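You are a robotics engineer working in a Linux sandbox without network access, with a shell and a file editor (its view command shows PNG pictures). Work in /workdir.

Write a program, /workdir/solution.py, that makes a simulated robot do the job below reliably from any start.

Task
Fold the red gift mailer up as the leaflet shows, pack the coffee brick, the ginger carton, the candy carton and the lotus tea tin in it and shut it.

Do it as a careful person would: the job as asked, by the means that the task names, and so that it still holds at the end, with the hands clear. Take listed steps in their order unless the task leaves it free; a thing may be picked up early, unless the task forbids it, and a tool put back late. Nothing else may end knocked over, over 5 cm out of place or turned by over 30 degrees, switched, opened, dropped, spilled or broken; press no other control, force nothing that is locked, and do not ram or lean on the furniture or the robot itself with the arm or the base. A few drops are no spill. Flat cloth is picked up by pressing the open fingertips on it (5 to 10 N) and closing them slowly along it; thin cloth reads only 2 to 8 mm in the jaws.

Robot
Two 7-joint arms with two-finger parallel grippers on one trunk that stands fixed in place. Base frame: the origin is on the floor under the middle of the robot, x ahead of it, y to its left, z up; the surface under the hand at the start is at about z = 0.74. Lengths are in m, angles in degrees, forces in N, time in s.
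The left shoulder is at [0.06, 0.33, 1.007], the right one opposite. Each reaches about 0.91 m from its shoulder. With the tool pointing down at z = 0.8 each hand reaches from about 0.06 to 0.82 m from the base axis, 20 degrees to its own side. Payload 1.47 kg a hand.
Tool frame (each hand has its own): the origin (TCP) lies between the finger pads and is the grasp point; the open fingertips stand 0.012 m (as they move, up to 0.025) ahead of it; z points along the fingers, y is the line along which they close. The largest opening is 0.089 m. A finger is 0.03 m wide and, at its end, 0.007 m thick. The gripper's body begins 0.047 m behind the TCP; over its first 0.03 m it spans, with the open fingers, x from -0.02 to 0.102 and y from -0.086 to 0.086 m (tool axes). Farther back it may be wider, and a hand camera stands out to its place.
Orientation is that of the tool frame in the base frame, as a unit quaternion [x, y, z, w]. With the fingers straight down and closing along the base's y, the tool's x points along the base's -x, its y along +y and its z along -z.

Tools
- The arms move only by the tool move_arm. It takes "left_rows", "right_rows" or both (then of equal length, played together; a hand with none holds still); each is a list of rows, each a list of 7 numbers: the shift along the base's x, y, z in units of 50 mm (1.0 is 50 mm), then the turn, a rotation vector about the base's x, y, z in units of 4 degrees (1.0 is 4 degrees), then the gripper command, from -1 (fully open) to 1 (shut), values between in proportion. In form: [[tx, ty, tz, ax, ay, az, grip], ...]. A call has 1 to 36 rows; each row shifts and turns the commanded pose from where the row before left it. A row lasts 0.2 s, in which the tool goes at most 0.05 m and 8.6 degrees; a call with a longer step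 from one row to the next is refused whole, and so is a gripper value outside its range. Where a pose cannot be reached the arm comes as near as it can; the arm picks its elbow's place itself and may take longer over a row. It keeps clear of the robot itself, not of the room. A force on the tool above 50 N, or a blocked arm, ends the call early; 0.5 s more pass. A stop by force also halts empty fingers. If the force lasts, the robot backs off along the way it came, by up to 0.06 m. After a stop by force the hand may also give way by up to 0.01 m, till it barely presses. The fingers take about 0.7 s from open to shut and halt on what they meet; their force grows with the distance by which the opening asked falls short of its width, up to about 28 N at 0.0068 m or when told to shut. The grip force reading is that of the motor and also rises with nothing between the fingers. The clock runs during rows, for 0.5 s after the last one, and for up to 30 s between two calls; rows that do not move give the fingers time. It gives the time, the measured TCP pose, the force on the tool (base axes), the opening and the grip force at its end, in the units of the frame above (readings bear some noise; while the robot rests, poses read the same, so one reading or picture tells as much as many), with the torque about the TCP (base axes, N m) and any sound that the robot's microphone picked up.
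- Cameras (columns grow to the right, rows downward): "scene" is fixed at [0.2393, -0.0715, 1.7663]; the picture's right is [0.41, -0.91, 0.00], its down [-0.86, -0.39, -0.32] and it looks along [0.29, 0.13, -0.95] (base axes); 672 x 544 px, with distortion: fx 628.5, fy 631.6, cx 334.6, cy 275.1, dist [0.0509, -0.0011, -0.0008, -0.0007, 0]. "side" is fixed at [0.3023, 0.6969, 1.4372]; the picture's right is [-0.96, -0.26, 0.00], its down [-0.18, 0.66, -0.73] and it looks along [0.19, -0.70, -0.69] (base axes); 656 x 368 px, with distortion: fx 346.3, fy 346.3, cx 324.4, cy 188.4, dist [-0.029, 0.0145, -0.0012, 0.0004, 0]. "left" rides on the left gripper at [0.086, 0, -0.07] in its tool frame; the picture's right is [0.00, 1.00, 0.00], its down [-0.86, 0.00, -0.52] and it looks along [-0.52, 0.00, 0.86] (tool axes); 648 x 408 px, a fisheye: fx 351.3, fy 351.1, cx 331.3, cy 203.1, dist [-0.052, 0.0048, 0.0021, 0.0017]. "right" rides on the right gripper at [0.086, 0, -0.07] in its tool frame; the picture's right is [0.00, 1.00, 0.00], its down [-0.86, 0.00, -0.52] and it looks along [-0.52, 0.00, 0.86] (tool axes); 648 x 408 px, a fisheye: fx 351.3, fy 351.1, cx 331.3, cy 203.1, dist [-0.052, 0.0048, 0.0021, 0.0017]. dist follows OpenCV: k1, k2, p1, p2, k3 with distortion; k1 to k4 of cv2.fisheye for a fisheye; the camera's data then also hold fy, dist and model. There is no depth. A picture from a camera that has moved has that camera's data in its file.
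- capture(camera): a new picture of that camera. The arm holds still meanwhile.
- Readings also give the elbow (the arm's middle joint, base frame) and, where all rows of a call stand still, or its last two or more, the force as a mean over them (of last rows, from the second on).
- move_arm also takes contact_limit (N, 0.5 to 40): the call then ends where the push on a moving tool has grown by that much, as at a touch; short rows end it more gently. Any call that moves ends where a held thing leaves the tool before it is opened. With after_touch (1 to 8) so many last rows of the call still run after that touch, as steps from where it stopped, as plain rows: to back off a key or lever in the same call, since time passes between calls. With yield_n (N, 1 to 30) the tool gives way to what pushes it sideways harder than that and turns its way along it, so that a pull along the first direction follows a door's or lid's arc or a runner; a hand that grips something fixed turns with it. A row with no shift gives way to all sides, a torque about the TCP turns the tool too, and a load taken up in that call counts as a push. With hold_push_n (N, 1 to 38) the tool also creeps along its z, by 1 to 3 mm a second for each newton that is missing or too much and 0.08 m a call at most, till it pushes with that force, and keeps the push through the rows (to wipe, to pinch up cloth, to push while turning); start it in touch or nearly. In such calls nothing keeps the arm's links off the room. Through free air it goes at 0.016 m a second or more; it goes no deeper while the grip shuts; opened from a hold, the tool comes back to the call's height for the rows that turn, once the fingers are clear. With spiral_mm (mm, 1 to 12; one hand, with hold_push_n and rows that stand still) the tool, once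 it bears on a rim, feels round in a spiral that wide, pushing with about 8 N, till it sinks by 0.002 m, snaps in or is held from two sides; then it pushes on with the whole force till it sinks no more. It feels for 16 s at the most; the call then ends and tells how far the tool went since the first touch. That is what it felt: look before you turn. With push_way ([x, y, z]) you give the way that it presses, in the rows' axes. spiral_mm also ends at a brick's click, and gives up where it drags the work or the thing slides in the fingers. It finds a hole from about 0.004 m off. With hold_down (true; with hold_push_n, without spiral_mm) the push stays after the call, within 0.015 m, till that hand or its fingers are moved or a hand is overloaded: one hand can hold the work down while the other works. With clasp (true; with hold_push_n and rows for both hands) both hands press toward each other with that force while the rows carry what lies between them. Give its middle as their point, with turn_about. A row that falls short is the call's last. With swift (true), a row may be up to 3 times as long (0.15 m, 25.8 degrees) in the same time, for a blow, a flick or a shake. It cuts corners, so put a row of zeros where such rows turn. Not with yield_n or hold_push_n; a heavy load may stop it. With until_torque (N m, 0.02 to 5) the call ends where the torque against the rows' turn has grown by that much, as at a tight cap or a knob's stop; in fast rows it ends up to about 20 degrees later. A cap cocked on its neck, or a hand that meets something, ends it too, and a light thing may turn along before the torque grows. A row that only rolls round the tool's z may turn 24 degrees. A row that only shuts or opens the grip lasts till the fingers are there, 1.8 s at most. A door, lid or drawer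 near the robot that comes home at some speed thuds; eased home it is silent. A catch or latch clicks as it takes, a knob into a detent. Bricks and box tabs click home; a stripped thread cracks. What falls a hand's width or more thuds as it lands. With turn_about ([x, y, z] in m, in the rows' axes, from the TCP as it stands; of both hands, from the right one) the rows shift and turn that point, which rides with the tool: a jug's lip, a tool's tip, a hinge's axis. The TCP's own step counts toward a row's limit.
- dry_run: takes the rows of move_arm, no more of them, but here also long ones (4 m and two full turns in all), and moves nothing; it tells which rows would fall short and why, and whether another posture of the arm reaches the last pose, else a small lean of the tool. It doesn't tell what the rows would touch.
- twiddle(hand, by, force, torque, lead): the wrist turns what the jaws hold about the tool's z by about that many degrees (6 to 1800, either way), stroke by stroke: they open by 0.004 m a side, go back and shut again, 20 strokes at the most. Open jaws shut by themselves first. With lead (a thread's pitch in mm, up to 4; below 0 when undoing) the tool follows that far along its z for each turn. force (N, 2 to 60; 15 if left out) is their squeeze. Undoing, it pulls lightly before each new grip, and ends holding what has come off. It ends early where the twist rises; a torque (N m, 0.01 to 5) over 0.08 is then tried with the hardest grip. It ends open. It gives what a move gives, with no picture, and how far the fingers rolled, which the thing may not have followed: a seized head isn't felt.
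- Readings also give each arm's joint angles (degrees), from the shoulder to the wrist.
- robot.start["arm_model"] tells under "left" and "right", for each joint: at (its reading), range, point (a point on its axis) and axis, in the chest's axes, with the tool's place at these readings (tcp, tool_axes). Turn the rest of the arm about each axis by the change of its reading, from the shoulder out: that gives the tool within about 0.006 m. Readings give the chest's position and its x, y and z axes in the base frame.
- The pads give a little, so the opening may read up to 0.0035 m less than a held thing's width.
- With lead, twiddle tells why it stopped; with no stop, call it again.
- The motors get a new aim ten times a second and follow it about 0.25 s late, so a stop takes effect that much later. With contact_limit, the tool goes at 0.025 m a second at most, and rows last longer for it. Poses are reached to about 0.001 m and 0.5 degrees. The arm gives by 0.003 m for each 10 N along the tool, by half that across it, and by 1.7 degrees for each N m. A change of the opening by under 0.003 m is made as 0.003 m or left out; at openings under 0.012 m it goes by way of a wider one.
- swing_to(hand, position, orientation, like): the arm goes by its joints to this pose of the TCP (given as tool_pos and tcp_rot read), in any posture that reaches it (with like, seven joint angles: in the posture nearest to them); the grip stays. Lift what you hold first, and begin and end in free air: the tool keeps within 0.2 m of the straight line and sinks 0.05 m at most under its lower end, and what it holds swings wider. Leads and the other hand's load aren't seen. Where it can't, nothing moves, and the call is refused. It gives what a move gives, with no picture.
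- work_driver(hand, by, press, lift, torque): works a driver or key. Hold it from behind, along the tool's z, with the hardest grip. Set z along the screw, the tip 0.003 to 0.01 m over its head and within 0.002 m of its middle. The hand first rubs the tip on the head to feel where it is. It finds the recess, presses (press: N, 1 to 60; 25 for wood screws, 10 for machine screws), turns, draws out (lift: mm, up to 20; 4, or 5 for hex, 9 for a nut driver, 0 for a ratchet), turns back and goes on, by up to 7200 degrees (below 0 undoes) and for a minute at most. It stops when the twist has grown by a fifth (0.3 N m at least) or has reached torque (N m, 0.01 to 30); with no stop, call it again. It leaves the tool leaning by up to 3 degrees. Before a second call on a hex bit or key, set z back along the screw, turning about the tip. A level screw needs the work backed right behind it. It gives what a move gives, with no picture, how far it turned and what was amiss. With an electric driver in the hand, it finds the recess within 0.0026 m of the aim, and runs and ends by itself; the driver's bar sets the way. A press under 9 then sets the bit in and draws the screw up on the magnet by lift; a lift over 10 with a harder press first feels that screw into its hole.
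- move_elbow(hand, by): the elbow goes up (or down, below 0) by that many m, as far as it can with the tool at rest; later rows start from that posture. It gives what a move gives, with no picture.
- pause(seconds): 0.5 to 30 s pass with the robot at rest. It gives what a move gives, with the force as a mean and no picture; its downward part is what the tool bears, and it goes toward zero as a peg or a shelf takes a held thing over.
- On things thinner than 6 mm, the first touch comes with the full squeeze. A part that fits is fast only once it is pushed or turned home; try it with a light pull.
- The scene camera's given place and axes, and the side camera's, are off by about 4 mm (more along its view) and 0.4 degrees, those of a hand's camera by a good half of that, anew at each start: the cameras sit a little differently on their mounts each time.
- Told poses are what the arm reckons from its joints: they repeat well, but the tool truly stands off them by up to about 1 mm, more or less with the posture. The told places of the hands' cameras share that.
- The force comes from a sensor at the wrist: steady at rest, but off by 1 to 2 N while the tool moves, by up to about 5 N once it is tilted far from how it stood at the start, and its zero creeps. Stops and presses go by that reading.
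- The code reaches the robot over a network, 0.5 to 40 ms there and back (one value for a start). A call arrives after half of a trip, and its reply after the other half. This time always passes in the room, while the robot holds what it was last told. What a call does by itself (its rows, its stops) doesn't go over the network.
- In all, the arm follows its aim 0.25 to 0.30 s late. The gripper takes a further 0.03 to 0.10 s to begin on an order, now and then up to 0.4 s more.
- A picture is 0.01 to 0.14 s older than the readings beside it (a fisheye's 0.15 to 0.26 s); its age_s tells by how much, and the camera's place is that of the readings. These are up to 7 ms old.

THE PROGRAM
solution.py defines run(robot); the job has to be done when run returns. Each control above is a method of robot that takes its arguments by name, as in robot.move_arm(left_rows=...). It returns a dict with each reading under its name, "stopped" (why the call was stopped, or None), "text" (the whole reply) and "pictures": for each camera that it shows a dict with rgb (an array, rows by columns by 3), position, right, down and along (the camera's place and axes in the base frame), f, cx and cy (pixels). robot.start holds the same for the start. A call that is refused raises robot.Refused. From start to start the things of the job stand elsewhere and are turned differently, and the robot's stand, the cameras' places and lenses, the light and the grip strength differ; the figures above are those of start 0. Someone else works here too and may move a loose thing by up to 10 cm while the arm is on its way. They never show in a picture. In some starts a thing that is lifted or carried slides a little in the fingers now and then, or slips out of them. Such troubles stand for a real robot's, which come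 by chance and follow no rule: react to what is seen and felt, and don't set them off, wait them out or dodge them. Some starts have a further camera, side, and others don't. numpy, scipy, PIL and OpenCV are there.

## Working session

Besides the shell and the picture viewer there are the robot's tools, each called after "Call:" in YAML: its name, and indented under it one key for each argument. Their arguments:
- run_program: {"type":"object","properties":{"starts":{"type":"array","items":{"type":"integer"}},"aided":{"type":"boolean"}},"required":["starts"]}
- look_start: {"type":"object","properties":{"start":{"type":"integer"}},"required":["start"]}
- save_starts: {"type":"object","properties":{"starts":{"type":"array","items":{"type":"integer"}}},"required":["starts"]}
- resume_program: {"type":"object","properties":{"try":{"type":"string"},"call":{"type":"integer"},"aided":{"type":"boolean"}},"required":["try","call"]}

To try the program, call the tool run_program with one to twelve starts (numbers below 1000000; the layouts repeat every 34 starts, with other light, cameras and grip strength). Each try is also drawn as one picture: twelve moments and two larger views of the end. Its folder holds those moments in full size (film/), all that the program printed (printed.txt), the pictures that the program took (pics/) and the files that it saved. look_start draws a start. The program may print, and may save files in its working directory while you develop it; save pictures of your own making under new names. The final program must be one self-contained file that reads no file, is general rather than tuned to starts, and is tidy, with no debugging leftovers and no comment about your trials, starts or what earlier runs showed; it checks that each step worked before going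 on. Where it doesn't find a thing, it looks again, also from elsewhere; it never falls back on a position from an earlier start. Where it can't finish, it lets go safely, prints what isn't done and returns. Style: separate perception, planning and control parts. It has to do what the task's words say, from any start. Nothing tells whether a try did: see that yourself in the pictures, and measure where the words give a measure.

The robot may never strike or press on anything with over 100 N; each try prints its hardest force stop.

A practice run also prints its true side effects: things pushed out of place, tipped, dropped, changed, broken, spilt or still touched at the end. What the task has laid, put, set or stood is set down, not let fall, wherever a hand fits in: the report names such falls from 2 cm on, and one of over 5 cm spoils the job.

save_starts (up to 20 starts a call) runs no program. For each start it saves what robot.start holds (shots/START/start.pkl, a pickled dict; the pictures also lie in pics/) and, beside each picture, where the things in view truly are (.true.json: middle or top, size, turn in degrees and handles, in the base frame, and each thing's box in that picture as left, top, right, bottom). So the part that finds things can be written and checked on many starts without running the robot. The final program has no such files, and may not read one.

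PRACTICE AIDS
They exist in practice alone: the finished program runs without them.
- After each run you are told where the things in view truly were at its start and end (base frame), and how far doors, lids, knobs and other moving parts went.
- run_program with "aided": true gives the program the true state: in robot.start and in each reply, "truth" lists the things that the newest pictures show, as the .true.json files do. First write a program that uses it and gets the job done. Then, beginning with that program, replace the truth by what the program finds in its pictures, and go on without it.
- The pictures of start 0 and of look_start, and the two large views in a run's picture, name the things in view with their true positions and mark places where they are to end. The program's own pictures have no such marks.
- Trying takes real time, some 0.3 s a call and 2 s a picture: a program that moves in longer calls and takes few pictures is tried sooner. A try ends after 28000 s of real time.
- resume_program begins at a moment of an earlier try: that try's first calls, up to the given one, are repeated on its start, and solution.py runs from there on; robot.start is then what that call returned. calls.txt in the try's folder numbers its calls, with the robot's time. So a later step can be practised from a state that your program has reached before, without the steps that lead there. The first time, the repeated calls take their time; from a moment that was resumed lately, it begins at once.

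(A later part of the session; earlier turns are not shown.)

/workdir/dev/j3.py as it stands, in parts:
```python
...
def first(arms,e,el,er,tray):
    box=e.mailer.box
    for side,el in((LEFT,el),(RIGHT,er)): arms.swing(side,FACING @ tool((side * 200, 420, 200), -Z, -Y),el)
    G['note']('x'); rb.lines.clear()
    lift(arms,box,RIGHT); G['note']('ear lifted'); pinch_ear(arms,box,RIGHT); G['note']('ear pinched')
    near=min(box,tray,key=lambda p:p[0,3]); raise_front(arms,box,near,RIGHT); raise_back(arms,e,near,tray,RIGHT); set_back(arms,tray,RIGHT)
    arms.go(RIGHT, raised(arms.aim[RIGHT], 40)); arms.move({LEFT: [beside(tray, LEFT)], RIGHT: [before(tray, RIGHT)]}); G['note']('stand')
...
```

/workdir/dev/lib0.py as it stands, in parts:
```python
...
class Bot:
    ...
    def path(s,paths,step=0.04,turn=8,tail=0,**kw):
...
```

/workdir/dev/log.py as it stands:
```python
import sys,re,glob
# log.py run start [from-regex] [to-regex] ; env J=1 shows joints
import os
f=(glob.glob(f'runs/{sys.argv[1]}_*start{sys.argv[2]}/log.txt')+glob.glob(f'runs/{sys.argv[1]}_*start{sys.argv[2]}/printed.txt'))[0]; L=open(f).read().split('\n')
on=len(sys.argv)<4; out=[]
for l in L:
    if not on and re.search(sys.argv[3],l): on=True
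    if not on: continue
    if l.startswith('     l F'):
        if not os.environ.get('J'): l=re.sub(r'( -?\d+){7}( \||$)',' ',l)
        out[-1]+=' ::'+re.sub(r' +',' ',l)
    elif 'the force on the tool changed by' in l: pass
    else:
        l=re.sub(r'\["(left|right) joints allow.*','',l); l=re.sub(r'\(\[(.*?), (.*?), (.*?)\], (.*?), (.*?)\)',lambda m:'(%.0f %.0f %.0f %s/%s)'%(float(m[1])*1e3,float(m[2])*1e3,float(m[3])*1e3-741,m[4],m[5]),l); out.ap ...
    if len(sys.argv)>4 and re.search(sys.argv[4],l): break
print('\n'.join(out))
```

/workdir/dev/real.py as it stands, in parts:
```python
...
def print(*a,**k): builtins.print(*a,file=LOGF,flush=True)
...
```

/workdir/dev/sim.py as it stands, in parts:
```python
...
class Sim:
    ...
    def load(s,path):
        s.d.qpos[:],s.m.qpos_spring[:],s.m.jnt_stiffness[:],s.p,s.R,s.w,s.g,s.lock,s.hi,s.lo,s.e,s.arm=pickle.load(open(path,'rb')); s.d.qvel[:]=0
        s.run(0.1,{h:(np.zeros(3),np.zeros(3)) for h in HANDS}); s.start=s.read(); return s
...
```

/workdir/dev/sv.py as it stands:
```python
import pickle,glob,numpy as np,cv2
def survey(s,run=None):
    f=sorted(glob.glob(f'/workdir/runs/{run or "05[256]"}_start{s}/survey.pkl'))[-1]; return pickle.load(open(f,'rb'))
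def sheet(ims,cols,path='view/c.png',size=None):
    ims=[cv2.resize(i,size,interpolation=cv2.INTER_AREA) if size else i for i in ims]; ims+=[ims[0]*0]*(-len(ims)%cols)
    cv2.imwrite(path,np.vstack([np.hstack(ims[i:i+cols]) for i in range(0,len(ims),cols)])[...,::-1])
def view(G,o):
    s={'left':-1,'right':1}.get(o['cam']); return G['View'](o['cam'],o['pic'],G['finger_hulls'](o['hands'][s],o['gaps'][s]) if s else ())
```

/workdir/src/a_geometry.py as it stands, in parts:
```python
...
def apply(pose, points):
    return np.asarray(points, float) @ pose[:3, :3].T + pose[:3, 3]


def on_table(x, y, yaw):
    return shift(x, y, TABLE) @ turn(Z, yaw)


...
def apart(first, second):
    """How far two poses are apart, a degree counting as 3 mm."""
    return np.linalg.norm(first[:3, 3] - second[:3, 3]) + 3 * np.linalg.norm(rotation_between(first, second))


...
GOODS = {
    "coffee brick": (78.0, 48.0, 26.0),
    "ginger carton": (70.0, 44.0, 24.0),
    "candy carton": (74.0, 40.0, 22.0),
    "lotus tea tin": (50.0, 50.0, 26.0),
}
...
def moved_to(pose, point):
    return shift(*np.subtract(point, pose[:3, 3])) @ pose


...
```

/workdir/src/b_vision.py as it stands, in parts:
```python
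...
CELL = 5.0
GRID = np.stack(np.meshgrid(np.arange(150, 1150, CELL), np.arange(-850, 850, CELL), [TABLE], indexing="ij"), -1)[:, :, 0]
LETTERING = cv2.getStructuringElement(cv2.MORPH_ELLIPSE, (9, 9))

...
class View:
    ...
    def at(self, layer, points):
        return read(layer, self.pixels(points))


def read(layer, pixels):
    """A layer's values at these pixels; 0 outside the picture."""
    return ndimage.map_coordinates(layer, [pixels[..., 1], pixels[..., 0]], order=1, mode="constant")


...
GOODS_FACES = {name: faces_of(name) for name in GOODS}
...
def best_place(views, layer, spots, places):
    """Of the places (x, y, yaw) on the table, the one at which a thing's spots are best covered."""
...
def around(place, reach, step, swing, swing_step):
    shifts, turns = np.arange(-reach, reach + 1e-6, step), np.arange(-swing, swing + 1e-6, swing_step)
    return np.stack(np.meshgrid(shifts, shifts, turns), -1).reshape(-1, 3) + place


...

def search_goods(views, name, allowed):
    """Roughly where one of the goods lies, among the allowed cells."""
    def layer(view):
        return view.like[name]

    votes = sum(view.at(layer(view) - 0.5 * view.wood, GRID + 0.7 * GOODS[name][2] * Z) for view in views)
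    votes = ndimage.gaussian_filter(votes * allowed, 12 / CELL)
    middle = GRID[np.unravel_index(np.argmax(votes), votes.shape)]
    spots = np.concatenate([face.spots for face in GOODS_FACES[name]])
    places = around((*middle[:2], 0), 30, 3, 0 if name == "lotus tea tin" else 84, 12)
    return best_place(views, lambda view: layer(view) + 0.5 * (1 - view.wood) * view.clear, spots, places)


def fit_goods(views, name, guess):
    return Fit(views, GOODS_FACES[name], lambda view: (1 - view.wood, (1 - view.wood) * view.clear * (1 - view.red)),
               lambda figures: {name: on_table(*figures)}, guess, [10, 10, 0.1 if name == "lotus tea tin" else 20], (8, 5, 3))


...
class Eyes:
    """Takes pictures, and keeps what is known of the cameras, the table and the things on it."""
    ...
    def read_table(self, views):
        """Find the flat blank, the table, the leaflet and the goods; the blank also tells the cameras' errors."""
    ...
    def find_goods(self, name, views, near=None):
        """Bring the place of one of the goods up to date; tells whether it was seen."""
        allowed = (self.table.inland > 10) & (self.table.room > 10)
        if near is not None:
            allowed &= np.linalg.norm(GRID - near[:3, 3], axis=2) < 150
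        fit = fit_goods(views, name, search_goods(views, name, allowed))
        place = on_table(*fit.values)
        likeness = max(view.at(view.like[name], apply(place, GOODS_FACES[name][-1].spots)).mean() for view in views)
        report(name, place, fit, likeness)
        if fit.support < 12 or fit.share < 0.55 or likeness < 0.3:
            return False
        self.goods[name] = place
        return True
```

```bash
cd /workdir; python dev/log.py 056 3 'rolled' 'tuck pinched' | cut -c1-170; sed -n 355,400p runs/056_start3/calls.txt | cut -c1-150
```

```text
[rolled] t 370.1 (490 -4 1 -90.0/0) Ro=90 Rt=77 Ri=102 rf=90 lf=90 rb=90 lb=90 :: l F[ 0.2 0.2 -0.2] w3.2 r F[-0.1 0.5 0.4] w28.4 
 >> 372.9 heard: click, click
[seated 47] t 376.6 (490 -4 0 -90.0/0) Ro=90 Rt=94 Ri=86 rf=90 lf=90 rb=90 lb=90 :: l F[ 1.8 0.5 -0.1] w2.8 r F[-7. -5.6 26.2] w0.0 
[under] t 386.0 (491 -6 16 -90.0/9) F=87 Ro=90 Rt=93 Ri=87 rf=90 rb=90 :: l F[-0.6 1. 0.3] w0.0 r F[-0.1 0.1 0.8] w9.6 
[over] t 391.1 (490 -4 1 -90.0/0) Ro=90 Rt=93 Ri=88 Lo=90 Lt=79 Li=12 rf=90 lf=90 rb=90 lb=90 :: l F[ 0.8 -0.3 2.1] w56.8 r F[-0.7 0.5 0.7] w9.6 
[down] t 393.4 (490 -3 1 -90.0/0) Ro=90 Rt=93 Ri=88 Lo=89 Lt=98 Li=61 rf=90 lf=90 rb=90 lb=90 :: l F[ 0. -0.9 1.4] w30.4 r F[0. 1.3 0.7] w9.6 
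[nearly] t 395.0 (491 -4 1 -90.0/0) Ro=90 Rt=93 Ri=88 Lo=90 Lt=71 Li=104 rf=90 lf=90 rb=90 lb=90 :: l F[-0.2 0.2 -0.1] w14.4 r F[0.4 0.5 0.5] w9.6 
[squeezed] t 396.4 (490 -5 1 -90.0/0) Ro=90 Rt=93 Ri=88 Lo=90 Lt=71 Li=109 rf=90 lf=90 rb=90 lb=90 :: l F[0.5 2.2 0.1] w9.2 r F[-0.2 -1.7 0.6] w9.6 
[rolled] t 399.1 (490 -4 1 -90.0/0) Ro=90 Rt=93 Ri=88 Lo=90 Lt=76 Li=103 rf=90 lf=90 rb=90 lb=90 :: l F[0. 0.3 0.1] w28.0 r F[-0.1 0.3 1.4] w9.6 
 >> 401.8 heard: click, click
[seated 47] t 405.5 (491 -4 1 -90.0/0) Ro=90 Rt=93 Ri=88 Lo=90 Lt=94 Li=86 rf=90 lf=90 rb=90 lb=90 :: l F[-6. 5.2 26.7] w0.0 r F[ 1.1 -1.2 0.9] w9.6 
 see mailer [490.6 -5.1 -89.9] err [ 0.6 -1.1 0.1] L=-10(-11) n 557 0.89
[tray] t 412.2 (490 -4 0 -90.0/0) L=-11 Ro=90 Rt=92 Ri=88 Lo=90 Lt=93 Li=86 :: l F[-0.4 0.4 0.3] w0.0 r F[ 1. -0.2 0.4] w29.6 
 see coffee brick [389.5 304.7 -89.3] err [-0.5 -0.3 0.7] n 32 0.78 like 0.84
[gripped coffee brick] t 423.1 (490 -4 0 -90.0/0) Ro=90 Rt=92 Ri=88 Lo=90 Lt=93 Li=86 lf=90 :: l F[-0. 0.3 0.5] w78.0 r F[ 0.5 -0.1 0.8] w29.6 
[gate coffee brick] t 425.2 (490 -4 0 -90.0/0) F=89 Ro=90 Rt=92 Ri=88 Lo=90 Lt=93 Li=86 lf=90 :: l F[-0.1 0.6 -0.6] w78.0 r F[ 0.7 -0.1 0.9] w29.6 
 see mailer [491. -4. -89.8] err [ 1. -0. 0.2] L=-10(?) n 368 0.82
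[over coffee brick] t 428.6 (490 -4 0 -90.0/0) F=89 B=89 L=-11 Ro=90 Rt=92 Ri=88 Lo=90 Lt=93 Li=86 :: l F[-0.2 0. -0.2] w78.0 r F[ 0.7 -0.1 0.7] w29.6 
set down at [-0.7 -0.4 -1.1] [-0.3 -0.1 0.4]
[put coffee brick] t 434.2 (491 -4 0 -90.0/0) F=89 B=89 L=-11 Rt=92 Ri=88 Lo=90 Lt=93 Li=86 :: l F[0.1 0.5 0.1] w84.0 r F[ 0.5 -0.2 0.8] w29.6 
 see candy carton [ 464.8 -485.1 3.3] err [0.8 0.9 0.3] n 29 0.81 like 0.95
[gripped candy carton] t 446.5 (491 -4 0 -90.0/0) F=89 B=89 L=-11 Ro=90 Rt=92 Lo=90 Lt=93 Li=86 :: l F[-0.5 0.4 0. ] w84.0 r F[0. 0.4 0.7] w39.6 
 >> 448.6 stopped in row 9 (right hand): the held thing left the tool; the commanded pose is now the measured one
 see candy carton [ 460.7 -431.1 -19.1] err [ 2.7 -0.1 0.9] n 33 0.87 like 0.90
 see candy carton [ 459.5 -430.2 -18.9] err [1.5 0.8 1.1] n 33 0.80 like 0.94
[gripped candy carton] t 464.3 (491 -4 0 -90.0/0) F=89 L=-11 Ro=90 Rt=92 Ri=88 Lo=90 Lt=93 Li=86 :: l F[-0.4 0.4 0.1] w84.0 r F[0.2 0.8 1.1] w39.6 
 >> 465.6 stopped in row 5 (right hand): the held thing left the tool; the commanded pose is now the measured one
 see candy carton [ 459.1 -433.2 -19.7] err [-0.9 -2.2 -0.7] n 42 0.79 like 0.99
 see candy carton [ 460.4 -430. -18.5] err [0.4 1. 0.5] n 33 0.85 like 0.91
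[gripped candy carton] t 481.1 (491 -4 0 -90.0/0) F=89 L=-11 Ro=90 Rt=92 Ri=88 Lo=90 Lt=93 Li=86 :: l F[-0.7 0.5 0.2] w84.0 r F[0.1 0.1 0.5] w39.6 
[gate candy carton] t 484.4 (491 -4 0 -90.0/0) F=89 B=89 Ro=90 Rt=92 Ri=88 Lo=90 Lt=93 Li=86 :: l F[-0.8 0.5 0.3] w84.0 r F[0. 0.1 0. ] w39.6 
 see mailer [491.1 -5.7 -89.9] err [ 0.1 -1.7 0.1] L=-10(?) n 371 0.86
[over candy carton] t 487.8 (491 -4 0 -90.0/0) F=89 B=89 L=-11 Ro=90 Rt=92 Ri=88 Lt=93 Li=86 rb=90 :: l F[0. 0.2 0. ] w84.0 r F[-0.2 -0.2 0. ] w39.6 
set down at [ 0.9 -0.2 -0.6] [-0.1 0. 0.7]
[put candy carton] t 493.2 (491 -4 0 -90.0/0) F=89 B=89 L=-11 Ro=90 Rt=92 Ri=88 rf=90 rb=90 :: l F[-0.3 0.4 0.3] w84.0 r F[ 0.1 -0.2 0.5] w45.6 
 see ginger carton [575.4 306.1 -89.6] err [0.4 1.1 0.4] n 41 0.89 like 1.00
[gripped ginger carton] t 506.3 (491 -4 0 -90.0/0) Ro=90 Rt=92 Ri=88 Lo=90 Lt=93 Li=86 rf=90 lf=90 :: l F[0.1 0.1 0.5] w68.8 r F[ 0.7 -0.3 0.5] w45.6 
[gate ginger carton] t 508.9 (491 -4 0 -90.0/0) F=89 Ro=90 Rt=92 Lo=90 Lt=93 Li=86 rf=90 lf=90 :: l F[-0.2 -0.2 -0.3] w68.8 r F[ 0.3 -0.2 0.2] w45.6 
 see mailer [491.3 -4.3 -89.8] err [ 0.3 -0.3 0.2] L=-10(?) n 379 0.87
[over ginger carton] t 512.9 (491 -4 0 -90.0/0) F=89 B=89 L=-11 Ro=90 Rt=92 Ri=88 Lt=93 Li=86 rf=90 :: l F[ 0.1 0.1 -0.3] w68.8 r F[ 0.7 -0.4 0.5] w45.6 
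set down at [-0.2 0.1 -0.8] [-0.2 -0.2 0.5]
[put ginger carton] t 518.5 (491 -5 0 -90.0/0) F=89 B=89 L=-11 Ro=90 Rt=92 Ri=88 Lt=93 rf=90 :: l F[0.1 0.3 0.2] w76.4 r F[ 0.8 -0.3 0.4] w45.6 
 see lotus tea tin [ 558.7 -473.2 -0. ] err [0.7 0.8 0. ] n 27 0.71 like 0.77
[gripped lotus tea tin] t 531.0 (491 -5 0 -90.0/0) F=89 B=89 L=-11 Lo=90 Lt=93 Li=86 lf=90 :: l F[-0.1 0.4 0.1] w76.4 r F[0.2 0.4 1. ] w49.6 
 >> 533.7 stopped in row 12 (right hand): the held thing left the tool; the commanded pose is now the measured one
 see lotus tea tin [ 456.2 -368.1 0. ] err [1.2 0.9 0. ] n 30 0.70 like 0.96
 see lotus tea tin [ 456.9 -368.1 0. ] err [1.9 0.9 0. ] n 28 0.76 like 0.73
[gripped lotus tea tin] t 548.7 (491 -5 0 -90.0/0) Ro=90 Rt=92 Ri=88 Lo=90 Lt=93 Li=86 rf=90 lf=90 :: l F[-0. 0.3 0.1] w76.4 r F[0.2 0.5 1.1] w49.6 
[gate lotus tea tin] t 551.7 (491 -5 0 -90.0/0) Ro=90 Rt=92 Ri=88 Lo=90 Lt=93 Li=86 rf=90 lf=90 :: l F[0. 0. 0.2] w76.4 r F[1.1 0.1 0.9] w50.0 
 see mailer [491.1 -5.8 -90. ] err [ 0.1 -0.8 0. ] L=-10(?) n 389 0.87
 >> 553.1 stopped in row 4 (right hand): the held thing left the tool; the commanded pose is now the measured one
 see lotus tea tin [ 448. -293.6 0. ] err [ 1. -0.6 0. ] n 32 0.73 like 0.95
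 see lotus tea tin [ 448.1 -292.9 -0. ] err [1.1 0.1 0. ] n 30 0.77 like 0.75
[gripped lotus tea tin] t 568.0 (491 -5 0 -90.0/0) F=89 Ro=90 Rt=92 Ri=88 Lo=90 Lt=93 Li=86 :: l F[0.1 0.2 0.3] w76.4 r F[0.2 0.5 0.8] w49.6 
[gate lotus tea tin] t 570.9 (491 -5 0 -90.0/0) F=89 Ro=90 Rt=92 Ri=88 Lo=90 Lt=93 Li=86 rf=90 :: l F[0.1 0. 0.1] w76.4 r F[0.8 0.2 0.7] w49.6 
 see mailer [491.2 -5.8 -90. ] err [ 0.2 -0.8 -0. ] L=-10(?) n 387 0.88
[over lotus tea tin] t 574.9 (491 -5 0 -90.0/0) F=89 B=89 L=-11 Rt=92 Ri=88 Lo=90 Lt=93 Li=86 lf=90 :: l F[0.3 0.1 0.2] w76.4 r F[1. 0.4 0.3] w49.6 
set down at [ 0.4 -0.1 0.2] [0.6 0. 1. ]
[put lotus tea tin] t 580.5 (491 -5 0 -90.0/0) F=89 B=89 L=-11 Rt=92 Lo=90 Lt=93 Li=86 lf=90 :: l F[-0.1 0. 0.1] w76.4 r F[0.8 0.4 0.7] w55.6 
 see mailer [491. -5.3 -90. ] err [-0. -0.3 -0. ] L=-11(?) T=2(0) lw=0(0) rw=3(1) n 402 0.84
[tuck pinched] t 605.2 (492 -5 1 -90.0/0) B=90 L=-11 Lo=90 Lt=93 Li=86 lf=90 lb=90
355 418.0 s capture
356 419.5 s move_arm
357 421.2 s move_arm
358 423.1 s move_arm
359 423.1 s capture
360 425.2 s move_arm
361 425.2 s capture
362 425.3 s capture
363 425.3 s capture
364 428.6 s move_arm
365 428.6 s capture
366 431.1 s move_arm
367 432.3 s move_arm
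368 433.2 s move_arm
369 434.2 s move_arm
370 434.2 s capture
371 436.3 s move_arm
372 437.4 s move_arm
373 438.6 s move_arm
374 439.5 s swing_to
375 441.4 s move_arm
376 441.4 s capture
377 442.9 s move_arm
378 444.6 s move_arm
379 446.5 s move_arm
380 446.5 s capture
381 448.6 s move_arm
382 449.8 s move_arm
383 450.7 s move_arm
384 452.7 s move_arm
385 452.7 s capture
386 454.3 s move_arm
387 455.4 s move_arm
388 456.6 s move_arm
389 457.3 s swing_to
390 459.0 s move_arm
391 459.0 s capture
392 460.5 s move_arm
393 462.4 s move_arm
394 464.3 s move_arm
395 464.3 s capture
396 465.6 s move_arm
397 466.7 s move_arm
398 467.7 s move_arm
399 469.2 s move_arm
400 469.2 s capture
```

```bash
cd /workdir; python - <<'EOF'
import re
p='src/b_vision.py'; s=open(p).read()
a=s.index('def search_goods'); b=s.index('def fit_goods')
s=s[:a]+'''def search_goods(views, name, allowed):
    """Rough places among the allowed cells where one of the goods may lie, the likeliest first."""
    def layer(view):
        return view.like[name] + 0.5 * (1 - view.wood) * view.clear

    votes = sum(view.at(view.like[name] - view.wood, GRID + 0.7 * GOODS[name][2] * Z) for view in views)
    votes = ndimage.gaussian_filter(votes * allowed, 12 / CELL) * allowed
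    spots = np.concatenate([face.spots for face in GOODS_FACES[name]])
    for _ in range(4):
        if votes.max() < 0.05:
            return
        middle = GRID[np.unravel_index(np.argmax(votes), votes.shape)]
        votes[np.linalg.norm(GRID - middle, axis=2) < 50] = 0
        yield best_place(views, layer, spots, around((*middle[:2], 0), 30, 3, 0 if name == "lotus tea tin" else 84, 12))


'''+s[b:]
a=s.index('        allowed = (self.table.inland > 10)')
s=s[:a]+'''        allowed = (self.table.inland > 10) & (self.table.room > 10)
        if near is not None:
            allowed &= np.linalg.norm(GRID - near[:3, 3], axis=2) < 150
        for other, place in self.goods.items():
            allowed &= (np.linalg.norm(GRID - place[:3, 3], axis=2) > 35) | (other == name)
        for guess in search_goods(views, name, allowed):
            fit = fit_goods(views, name, guess)
            place = on_table(*fit.values)
            likeness = max(view.at(view.like[name], apply(place, GOODS_FACES[name][-1].spots)).mean() for view in views)
            report(name, place, fit, likeness)
            if fit.support >= 12 and fit.share > 0.55 and likeness > 0.3:
                self.goods[name] = place
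                return True
        return False
'''
open(p,'w').write(s)
EOF
cat > dev/g2.py <<'EOF'
import sys; sys.path.insert(0,'dev')
from kin import *
import sv,pickle,glob
G=globals(); OUT=[]
def report(tag,what,fit,extra=()):
    if tag in GOODS: OUT.append((tag,what,fit.support,fit.share,extra))
fs=sorted(glob.glob('runs/0*/survey.pkl'))
fs=[f for f in fs if int(f[5:8]) in eval(sys.argv[1])][int(sys.argv[2])::2]
for f in fs:
    R=pickle.load(open(f,'rb'))
    if len(R)<7: continue
    V=[sv.view(G,o) for o in R[:7]]; T=R[6]['truth']
    E=Eyes(None,None); OUT.clear(); E.read_table(V); s=f[5:-11]
    for n in GOODS:
        t=T.get(n) or R[0]['truth'].get(n); c=[o for o in OUT if o[0]==n]
        e=np.linalg.norm(E.goods[n][:2,3]-np.array(t['centre'][:2])*1e3) if n in E.goods and t else -1
        s+=' | %s k%d e%.1f n%d %.2f %.2f'%((n[:3],len(c),e)+(c[-1][2:] if c else (0,0,0)))
    # absent test
    close=[v for v in V if v.camera!='scene']; fp=[]
    for n in list(E.goods):
        keep=dict(E.goods); E.goods['x']=E.goods.pop(n); OUT.clear()
        if E.find_goods(n,close): fp.append((n[:3],OUT[-1][1][:2,3].round(),OUT[-1][2],round(OUT[-1][3],2),round(float(OUT[-1][4]),2)))
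        E.goods=keep
    print(s,fp,flush=True)
EOF
(python dev/g2.py '(52,55,56)' 0 > /tmp/a0 2>&1 &  python dev/g2.py '(52,55,56)' 1 > /tmp/a1 2>&1; wait); cat /tmp/a0 /tmp/a1
```

```text
Traceback (most recent call last):
  File "/workdir/dev/g2.py", line 13, in <module>
    E=Eyes(None,None); OUT.clear(); E.read_table(V); s=f[5:-11]
                                    ~~~~~~~~~~~~^^^
  File "<string>", line 602, in read_table
NameError: name 'report' is not defined. Did you mean: 'repr'?
Traceback (most recent call last):
  File "/workdir/dev/g2.py", line 13, in <module>
    E=Eyes(None,None); OUT.clear(); E.read_table(V); s=f[5:-11]
                                    ~~~~~~~~~~~~^^^
  File "<string>", line 602, in read_table
NameError: name 'report' is not defined. Did you mean: 'repr'?
```

```bash
cd /workdir; sed -i 's/^fs=sorted(glob/import kin; kin.report=report\nfs=sorted(glob/' dev/g2.py
(python dev/g2.py '(52,55,56)' 0 > /tmp/a0 2>&1 &  python dev/g2.py '(52,55,56)' 1 > /tmp/a1 2>&1; wait); cat /tmp/a0 /tmp/a1
```

```text
Traceback (most recent call last):
  File "/workdir/dev/g2.py", line 16, in <module>
    t=T.get(n) or R[0]['truth'].get(n); c=[o for o in OUT if o[0]==n]
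      ^^^^^
AttributeError: 'list' object has no attribute 'get'
Traceback (most recent call last):
  File "/workdir/dev/g2.py", line 16, in <module>
    t=T.get(n) or R[0]['truth'].get(n); c=[o for o in OUT if o[0]==n]
      ^^^^^
AttributeError: 'list' object has no attribute 'get'
```

```bash
cd /workdir; python - <<'EOF'
s=open('dev/g2.py').read()
s=s.replace("T=R[6]['truth']","T={}\n    for o in R[:7]: T.update(o['truth'] if isinstance(o['truth'],dict) else {t['name']:t for t in o['truth']})").replace("t=T.get(n) or R[0]['truth'].get(n)","t=T.get(n)")
open('dev/g2.py','w').write(s)
EOF
(python dev/g2.py '(52,55,56)' 0 > /tmp/a0 2>&1 &  python dev/g2.py '(52,55,56)' 1 > /tmp/a1 2>&1; wait); cat /tmp/a0 /tmp/a1
```

```text
052_start12 | cof k1 e1.2 n207 0.87 0.97 | gin k1 e1.6 n168 0.82 0.92 | can k1 e2.2 n77 0.68 1.00 | lot k1 e1.8 n153 0.79 0.90 [('cof', array([493., 304.]), 209, 0.89, 0.97), ('can', array([1058.,   72.]), 13, 1.0, 0.55)]
052_start16 | cof k1 e3.0 n34 0.77 0.89 | gin k1 e2.7 n112 0.71 1.00 | can k1 e0.5 n191 0.88 0.99 | lot k1 e1.0 n117 0.61 1.00 [('cof', array([372., 476.]), 34, 0.77, 0.88), ('gin', array([731., 313.]), 117, 0.7, 1.0), ('can', array([365., 484.]), 21, 1.0, 0.95)]
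052_start19 | cof k1 e1.9 n172 0.78 0.97 | gin k1 e2.3 n122 0.76 1.00 | can k1 e1.1 n129 0.56 1.00 | lot k1 e1.3 n144 0.63 0.99 [('cof', array([491., 291.]), 173, 0.79, 0.97), ('gin', array([648., 383.]), 122, 0.76, 1.0), ('can', array([1150.,  669.]), 13, 1.0, 0.81)]
052_start21 | cof k1 e1.5 n181 0.84 0.98 | gin k1 e0.5 n155 0.76 1.00 | can k1 e0.5 n153 0.93 1.00 | lot k1 e1.4 n126 0.86 0.97 [('cof', array([1112., -401.]), 28, 0.97, 0.51), ('gin', array([681., 158.]), 154, 0.76, 1.0), ('can', array([1106.,  305.]), 12, 1.0, 0.94)]
052_start25 | cof k1 e4.9 n88 0.57 0.83 | gin k1 e2.1 n74 0.75 1.00 | can k1 e1.7 n128 0.83 0.99 | lot k1 e1.1 n137 0.71 0.97 [('cof', array([1064., -368.]), 29, 0.97, 0.31), ('gin', array([ 986., -659.]), 15, 0.79, 0.3), ('can', array([ 333., -669.]), 13, 0.68, 1.0)]
052_start31 | cof k1 e2.9 n101 0.70 0.75 | gin k1 e3.4 n79 0.68 1.00 | can k1 e2.7 n171 0.77 0.98 | lot k1 e2.3 n99 0.69 1.00 [('cof', array([710., 321.]), 101, 0.7, 0.75), ('gin', array([733., 445.]), 79, 0.68, 1.0), ('can', array([1114.,  711.]), 12, 0.8, 0.74)]
055_start34 | cof k1 e2.2 n121 0.73 0.99 | gin k1 e1.0 n165 0.71 1.00 | can k1 e1.5 n165 0.82 1.00 | lot k1 e0.5 n176 0.76 1.00 [('cof', array([ 583., -621.]), 40, 1.0, 0.85), ('gin', array([572., 282.]), 164, 0.7, 1.0), ('can', array([1049.,  695.]), 13, 0.68, 0.83), ('lot', array([ 760., -623.]), 12, 0.67, 0.61)]
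055_start38 | cof k1 e0.3 n226 0.93 0.93 | gin k1 e0.7 n161 0.67 1.00 | can k1 e1.9 n161 0.89 0.99 | lot k1 e2.9 n99 0.76 0.99 [('cof', array([ 633., -767.]), 28, 0.93, 0.55), ('can', array([1105.,  139.]), 23, 1.0, 0.88), ('lot', array([810., 574.]), 13, 0.65, 0.94)]
055_start40 | cof k1 e2.1 n189 0.78 1.00 | gin k1 e2.6 n116 0.79 1.00 | can k1 e0.6 n207 0.78 1.00 | lot k1 e1.6 n139 0.86 1.00 [('cof', array([532., 371.]), 187, 0.78, 1.0), ('gin', array([719., 316.]), 115, 0.79, 1.0), ('can', array([1149.,  664.]), 24, 0.92, 0.89), ('lot', array([ 840., -673.]), 15, 0.75, 0.76)]
055_start42 | cof k1 e1.2 n229 0.87 0.96 | gin k1 e1.1 n94 0.85 1.00 | can k1 e0.8 n82 0.94 1.00 | lot k1 e2.5 n145 0.74 0.94 [('cof', array([ 603., -722.]), 24, 0.77, 0.73), ('can', array([1048.,  613.]), 20, 0.71, 0.93)]
055_start44 | cof k1 e1.1 n232 0.93 0.99 | gin k1 e0.3 n140 0.70 1.00 | can k1 e1.5 n150 0.80 1.00 | lot k1 e2.6 n190 0.82 1.00 [('cof', array([ 598., -671.]), 23, 0.82, 0.81), ('gin', array([660., 321.]), 141, 0.7, 1.0), ('can', array([1052.,  669.]), 24, 0.86, 0.85), ('lot', array([ 823., -669.]), 13, 0.72, 0.47)]
055_start47 | cof k1 e1.2 n160 0.88 0.96 | gin k1 e0.8 n192 0.82 1.00 | can k1 e1.7 n172 0.96 1.00 | lot k1 e2.5 n174 0.75 0.97 [('cof', array([505., 424.]), 159, 0.88, 0.96), ('can', array([1135.,  671.]), 25, 0.83, 1.0), ('lot', array([ 850., -669.]), 17, 0.81, 0.77)]
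056_start17 | cof k1 e0.9 n161 0.85 0.97 | gin k1 e1.6 n201 0.84 1.00 | can k1 e0.7 n130 0.87 0.94 | lot k1 e1.0 n180 0.79 0.96 [('cof', array([ 591., -624.]), 40, 1.0, 0.87), ('gin', array([602., 306.]), 201, 0.84, 1.0), ('can', array([1044.,  705.]), 17, 0.65, 0.46), ('lot', array([ 785., -622.]), 15, 0.83, 0.85)]
056_start30 | cof k1 e1.2 n190 0.82 0.96 | gin k1 e0.6 n161 0.65 1.00 | can k1 e2.3 n205 0.79 1.00 | lot k1 e3.3 n111 0.82 0.98 [('cof', array([ 593., -670.]), 27, 0.87, 0.74), ('gin', array([605., 280.]), 161, 0.66, 1.0), ('can', array([1058.,  649.]), 16, 0.76, 1.0), ('lot', array([ 855., -670.]), 16, 0.73, 0.64)]
056_start7 | cof k1 e1.6 n90 0.69 0.84 | gin k1 e1.2 n160 0.79 1.00 | can k1 e2.4 n172 0.74 1.00 | lot k1 e0.8 n97 0.78 0.98 [('cof', array([786., 268.]), 90, 0.69, 0.84), ('can', array([1016.,  -21.]), 40, 0.98, 0.34), ('lot', array([ 861., -674.]), 16, 0.76, 0.91)]
052_start15 | cof k1 e0.9 n92 0.69 1.00 | gin k1 e0.5 n94 0.57 1.00 | can k1 e1.7 n142 0.87 1.00 | lot k1 e2.8 n174 0.76 0.95 [('cof', array([365., 370.]), 97, 0.69, 1.0), ('gin', array([727., 305.]), 95, 0.61, 1.0), ('can', array([1056.,   76.]), 12, 0.92, 1.0)]
052_start17 | cof k1 e1.2 n185 0.93 0.96 | gin k1 e1.6 n147 0.78 1.00 | can k1 e1.8 n161 0.88 0.99 | lot k1 e1.1 n129 0.72 0.96 [('cof', array([385., 281.]), 185, 0.93, 0.96), ('can', array([ 385., -371.]), 161, 0.88, 0.99), ('lot', array([1005.,  711.]), 12, 0.86, 0.5)]
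052_start2 | cof k1 e3.2 n122 0.84 0.90 | gin k1 e1.9 n84 0.87 1.00 | can k1 e0.7 n144 0.78 0.99 | lot k1 e2.1 n146 0.76 0.95 [('cof', array([529., 427.]), 121, 0.83, 0.9), ('gin', array([440., 451.]), 83, 0.86, 1.0), ('can', array([ 394., -618.]), 22, 0.96, 1.0)]
052_start22 | cof k1 e1.2 n239 0.87 0.93 | gin k1 e1.4 n114 0.67 1.00 | can k1 e1.9 n159 0.90 1.00 | lot k1 e3.0 n118 0.80 1.00 [('gin', array([697., 275.]), 108, 0.6, 1.0), ('can', array([ 403., -763.]), 19, 0.76, 1.0)]
052_start3 | cof k1 e2.0 n214 0.77 0.99 | gin k1 e1.1 n163 0.84 1.00 | can k1 e3.8 n71 0.87 1.00 | lot k1 e1.5 n105 0.84 0.98 [('cof', array([1165., -523.]), 29, 0.97, 0.55), ('can', array([1102.,   72.]), 21, 1.0, 0.59)]
052_start33 | cof k1 e1.4 n225 0.87 0.97 | gin k1 e2.8 n130 0.81 1.00 | can k1 e1.3 n159 0.80 1.00 | lot k1 e0.4 n118 0.70 0.85 [('cof', array([1162., -520.]), 22, 0.71, 0.36), ('gin', array([568., 389.]), 130, 0.81, 1.0), ('can', array([ 415., -668.]), 23, 0.92, 0.93), ('lot', array([947., 658.]), 13, 0.87, 0.53)]
055_start35 | cof k1 e2.3 n185 0.81 0.99 | gin k1 e1.1 n170 0.72 1.00 | can k1 e2.6 n181 0.91 0.99 | lot k1 e3.2 n126 0.75 0.70 [('cof', array([ 635., -770.]), 26, 0.87, 0.72), ('lot', array([802., 570.]), 15, 0.79, 0.51)]
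055_start39 | cof k1 e1.7 n149 0.80 0.97 | gin k1 e0.9 n217 0.82 1.00 | can k1 e0.8 n217 0.98 0.99 | lot k1 e1.9 n161 0.86 0.99 [('cof', array([ 625., -768.]), 23, 0.74, 0.59), ('lot', array([805., 569.]), 14, 0.74, 0.66)]
055_start41 | cof k1 e0.8 n83 0.64 0.85 | gin k1 e0.9 n150 0.74 1.00 | can k1 e1.0 n182 0.79 1.00 | lot k1 e0.6 n81 0.65 1.00 [('cof', array([786., 269.]), 84, 0.65, 0.84), ('can', array([1018.,   40.]), 37, 0.95, 0.4), ('lot', array([ 856., -670.]), 14, 0.61, 0.69)]
055_start43 | cof k1 e1.7 n158 0.73 0.98 | gin k1 e0.7 n181 0.71 1.00 | can k1 e2.0 n132 0.74 1.00 | lot k1 e1.1 n55 0.86 0.81 [('cof', array([1112., -645.]), 22, 0.81, 0.53), ('gin', array([587., 308.]), 180, 0.71, 1.0), ('can', array([984., 618.]), 26, 0.9, 0.69)]
055_start45 | cof k1 e1.3 n192 0.79 0.98 | gin k1 e0.7 n130 0.68 1.00 | can k1 e0.6 n256 0.96 0.99 | lot k1 e1.8 n92 0.84 1.00 [('cof', array([1062., -640.]), 26, 0.93, 0.44), ('gin', array([741., 198.]), 130, 0.67, 1.0), ('lot', array([665., 570.]), 14, 0.78, 0.99)]
056_start12 | cof k1 e0.8 n229 0.91 0.98 | gin k1 e1.5 n161 0.81 0.92 | can k1 e1.7 n56 0.81 1.00 | lot k1 e1.5 n190 0.83 0.97 [('cof', array([1053., -658.]), 19, 0.7, 0.45), ('lot', array([ 727., -773.]), 15, 0.88, 0.95)]
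056_start3 | cof k1 e2.3 n220 0.79 0.95 | gin k1 e0.4 n188 0.82 1.00 | can k1 e2.0 n102 0.87 0.99 | lot k1 e1.0 n166 0.89 0.99 [('cof', array([1164., -658.]), 21, 0.84, 0.58), ('can', array([1096.,   68.]), 24, 0.96, 0.74), ('lot', array([ 753., -772.]), 16, 0.8, 0.5)]
056_start48 | cof k1 e1.7 n148 0.82 0.92 | gin k1 e1.8 n169 0.74 1.00 | can k1 e1.5 n69 0.91 1.00 | lot k1 e0.4 n131 0.80 0.99 [('cof', array([ 633., -771.]), 26, 0.84, 0.94), ('can', array([896., -91.]), 20, 1.0, 0.4), ('lot', array([ 955., -765.]), 14, 0.88, 0.32)]
```

```bash
cd /workdir; python - <<'EOF'
p='src/b_vision.py'; s=open(p).read()
s=s.replace("allowed = (self.table.inland > 10) & (self.table.room > 10)","allowed = WITHIN_REACH & (self.table.inland > 10) & (self.table.room > 10)")
s=s.replace('LETTERING =','WITHIN_REACH = np.hypot(GRID[..., 0] - 60, np.abs(GRID[..., 1]) - 330) < 830\nLETTERING =')
s=s.replace("if fit.support >= 12 and fit.share > 0.55 and likeness > 0.3:","if fit.support >= 12 and fit.share > 0.5 and fit.doubt[:2].max() < 2.5 and likeness > 0.4:")
open(p,'w').write(s)
s=open('dev/g2.py').read()
s=s.replace("fit.share,extra))","fit.share,extra,fit.doubt[:2].max()))").replace("n%d %.2f %.2f'","n%d %.2f %.2f d%.1f'").replace("(0,0,0)))","(0,0,0,0)))").replace("round(float(OUT[-1][4]),2)))","round(float(OUT[-1][4]),2),round(float(OUT[-1][5]),1)))").replace("if E.find_goods(n,close):","if E.find_goods(n,close) and apart(moved_to(E.goods['x'],E.goods[n][:3,3]),E.goods['x'])>20:")
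open('dev/g2.py','w').write(s)
EOF
(python dev/g2.py '(52,55,56)' 0 > /tmp/a0 2>&1 &  python dev/g2.py '(52,55,56)' 1 > /tmp/a1 2>&1; wait); cat /tmp/a0 /tmp/a1 | sed 's/array//g; s/| [a-z]* k1 e[0-9.]* n[0-9]* [0-9.]* [0-9.]* //g'
```

```text
052_start12 d0.4 d0.5 d1.1 d0.6 []
052_start16 d1.6 d0.8 d0.5 d0.8 [('can', ([365., 484.]), 21, 1.0, 0.95, 1.5)]
052_start19 d0.4 d0.8 d0.5 d0.6 [('can', ([876., 167.]), 30, 0.86, 0.69, 1.2)]
052_start21 d0.5 d0.7 d0.7 d0.9 []
052_start25 d0.8 d1.2 d0.7 d0.7 []
052_start31 d0.7 d1.0 d0.5 d0.9 []
055_start34 d0.6 d0.6 d0.6 d0.5 []
055_start38 d0.4 d0.5 d0.7 d1.1 []
055_start40 d0.5 d1.0 d0.5 d0.7 []
055_start42 d0.4 d0.8 d1.2 d0.8 []
055_start44 d0.4 d0.6 d0.6 d0.5 []
055_start47 d0.5 d0.6 d0.5 d0.5 []
056_start17 d0.5 d0.6 d0.8 d0.6 []
056_start30 d0.5 d0.6 d0.4 d0.8 []
056_start7 d0.9 d0.6 d0.7 d1.0 []
052_start15 d0.8 d0.9 d0.8 d0.4 []
052_start17 d0.6 d0.6 d0.8 d0.7 []
052_start2 d0.7 d1.0 d0.6 d0.6 []
052_start22 d0.4 d0.7 d0.7 d0.8 []
052_start3 d0.4 d0.5 d0.9 d0.9 []
052_start33 d0.4 d0.7 d0.6 d0.7 []
055_start35 d0.5 d0.6 d0.9 d0.8 []
055_start39 d0.5 d0.4 d0.5 d0.6 []
055_start41 d1.1 d0.6 d0.6 d1.0 []
055_start43 d0.5 d0.6 d0.7 d1.2 []
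055_start45 d0.4 d0.8 d0.6 d1.0 []
056_start12 d0.4 d0.5 d1.4 d0.6 []
056_start3 d0.4 d0.7 d0.7 d0.8 []
056_start48 d0.6 d0.5 d1.0 d0.7 []
```

```bash
cd /workdir; for r in 053_start21 054_start21 053_start3 054_start3; do echo == $r; grep -hE 'gripped|left the tool|set down|TROUBLE' runs/$r/printed.txt | cut -c1-110; done
```

```text
== 053_start21
[gripped coffee brick] t 23.4 ([0.407, -0.114, 0.741], -84.0, 0) 
set down at [-0.2  0.8  0.2] [-0.2  0.4  0.5]
[gripped ginger carton] t 39.6 ([0.407, -0.114, 0.741], -84.0, 0) 
set down at [ 0.9 -0.6  0.4] [0.  0.1 0.3]
TROUBLE a move was stopped: stopped in row 2 (right hand): the force on the tool passed its limit at 55 N (the
== 054_start21
[gripped coffee brick] t 23.4 ([0.407, -0.114, 0.741], -84.0, 0) 
   >> 24.8 stopped in row 5 (left hand): the held thing left the tool; the commanded pose is now the measured 
[gripped ginger carton] t 37.3 ([0.407, -0.114, 0.741], -84.0, 0) 
set down at [ 0.4  0.1 -0.2] [0.1 0.  0.3]
[gripped coffee brick] t 54.3 ([0.407, -0.114, 0.741], -84.0, 0) 
set down at [-0.6 -0.3 -0.1] [ 0.1 -0.1 -0.5]
[gripped coffee brick] t 369.8 ([0.489, 0.002, 0.741], -90.0, 0) Ro=90 Rt=91 Ri=88 Lo=90 Lt=93 Li=86 lf=90
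set down at [-0.6  0.3 -0.5] [0.  0.6 0. ]
[gripped candy carton] t 393.1 ([0.489, 0.002, 0.741], -90.0, 0) F=89 L=-11 Ro=90 Rt=91 Ri=88 Lo=90 Lt=93 Li=8
set down at [ 1.1  0.5 -0.4] [ 1.1 -0.4  0. ]
[gripped ginger carton] t 417.0 ([0.489, 0.002, 0.741], -90.0, 0) Ro=90 Rt=91 Ri=88 Lo=90 Lt=93 Li=86 rf=90 lf
set down at [ 0.  -0.3 -0.8] [0.  0.6 0. ]
[gripped lotus tea tin] t 441.2 ([0.489, 0.0, 0.741], -90.0, 0) F=89 L=-11 Ro=90 Lo=90 Lt=93 Li=86 lf=90
set down at [-0.9  0.3 -0.3] [ 0.7 -0.1  0.5]
   >> 521.0 stopped in row 2 (right hand): the held thing left the tool; the commanded pose is now the measure
== 053_start3
[gripped coffee brick] t 19.8 ([0.539, -0.19, 0.741], 129.0, 0) 
set down at [0.3 1.3 0.5] [-0.5  0.5 -0.8]
[gripped ginger carton] t 34.3 ([0.539, -0.19, 0.741], 129.0, 0) 
set down at [-0.9 -0.6  0.2] [-0.2  0.3  0.5]
TROUBLE the right hand fell short of a pose by 52 mm and 18 degrees
== 054_start3
[gripped coffee brick] t 24.3 ([0.539, -0.19, 0.741], 129.0, 0) 
set down at [ 0.5  0.  -0.4] [ 0.   0.  -0.3]
[gripped ginger carton] t 39.2 ([0.539, -0.19, 0.741], 129.0, 0) 
   >> 41.4 stopped in row 7 (left hand): the held thing left the tool; the commanded pose is now the measured 
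TROUBLE the left hand fell short of a pose by 49 mm and 2 degrees
```

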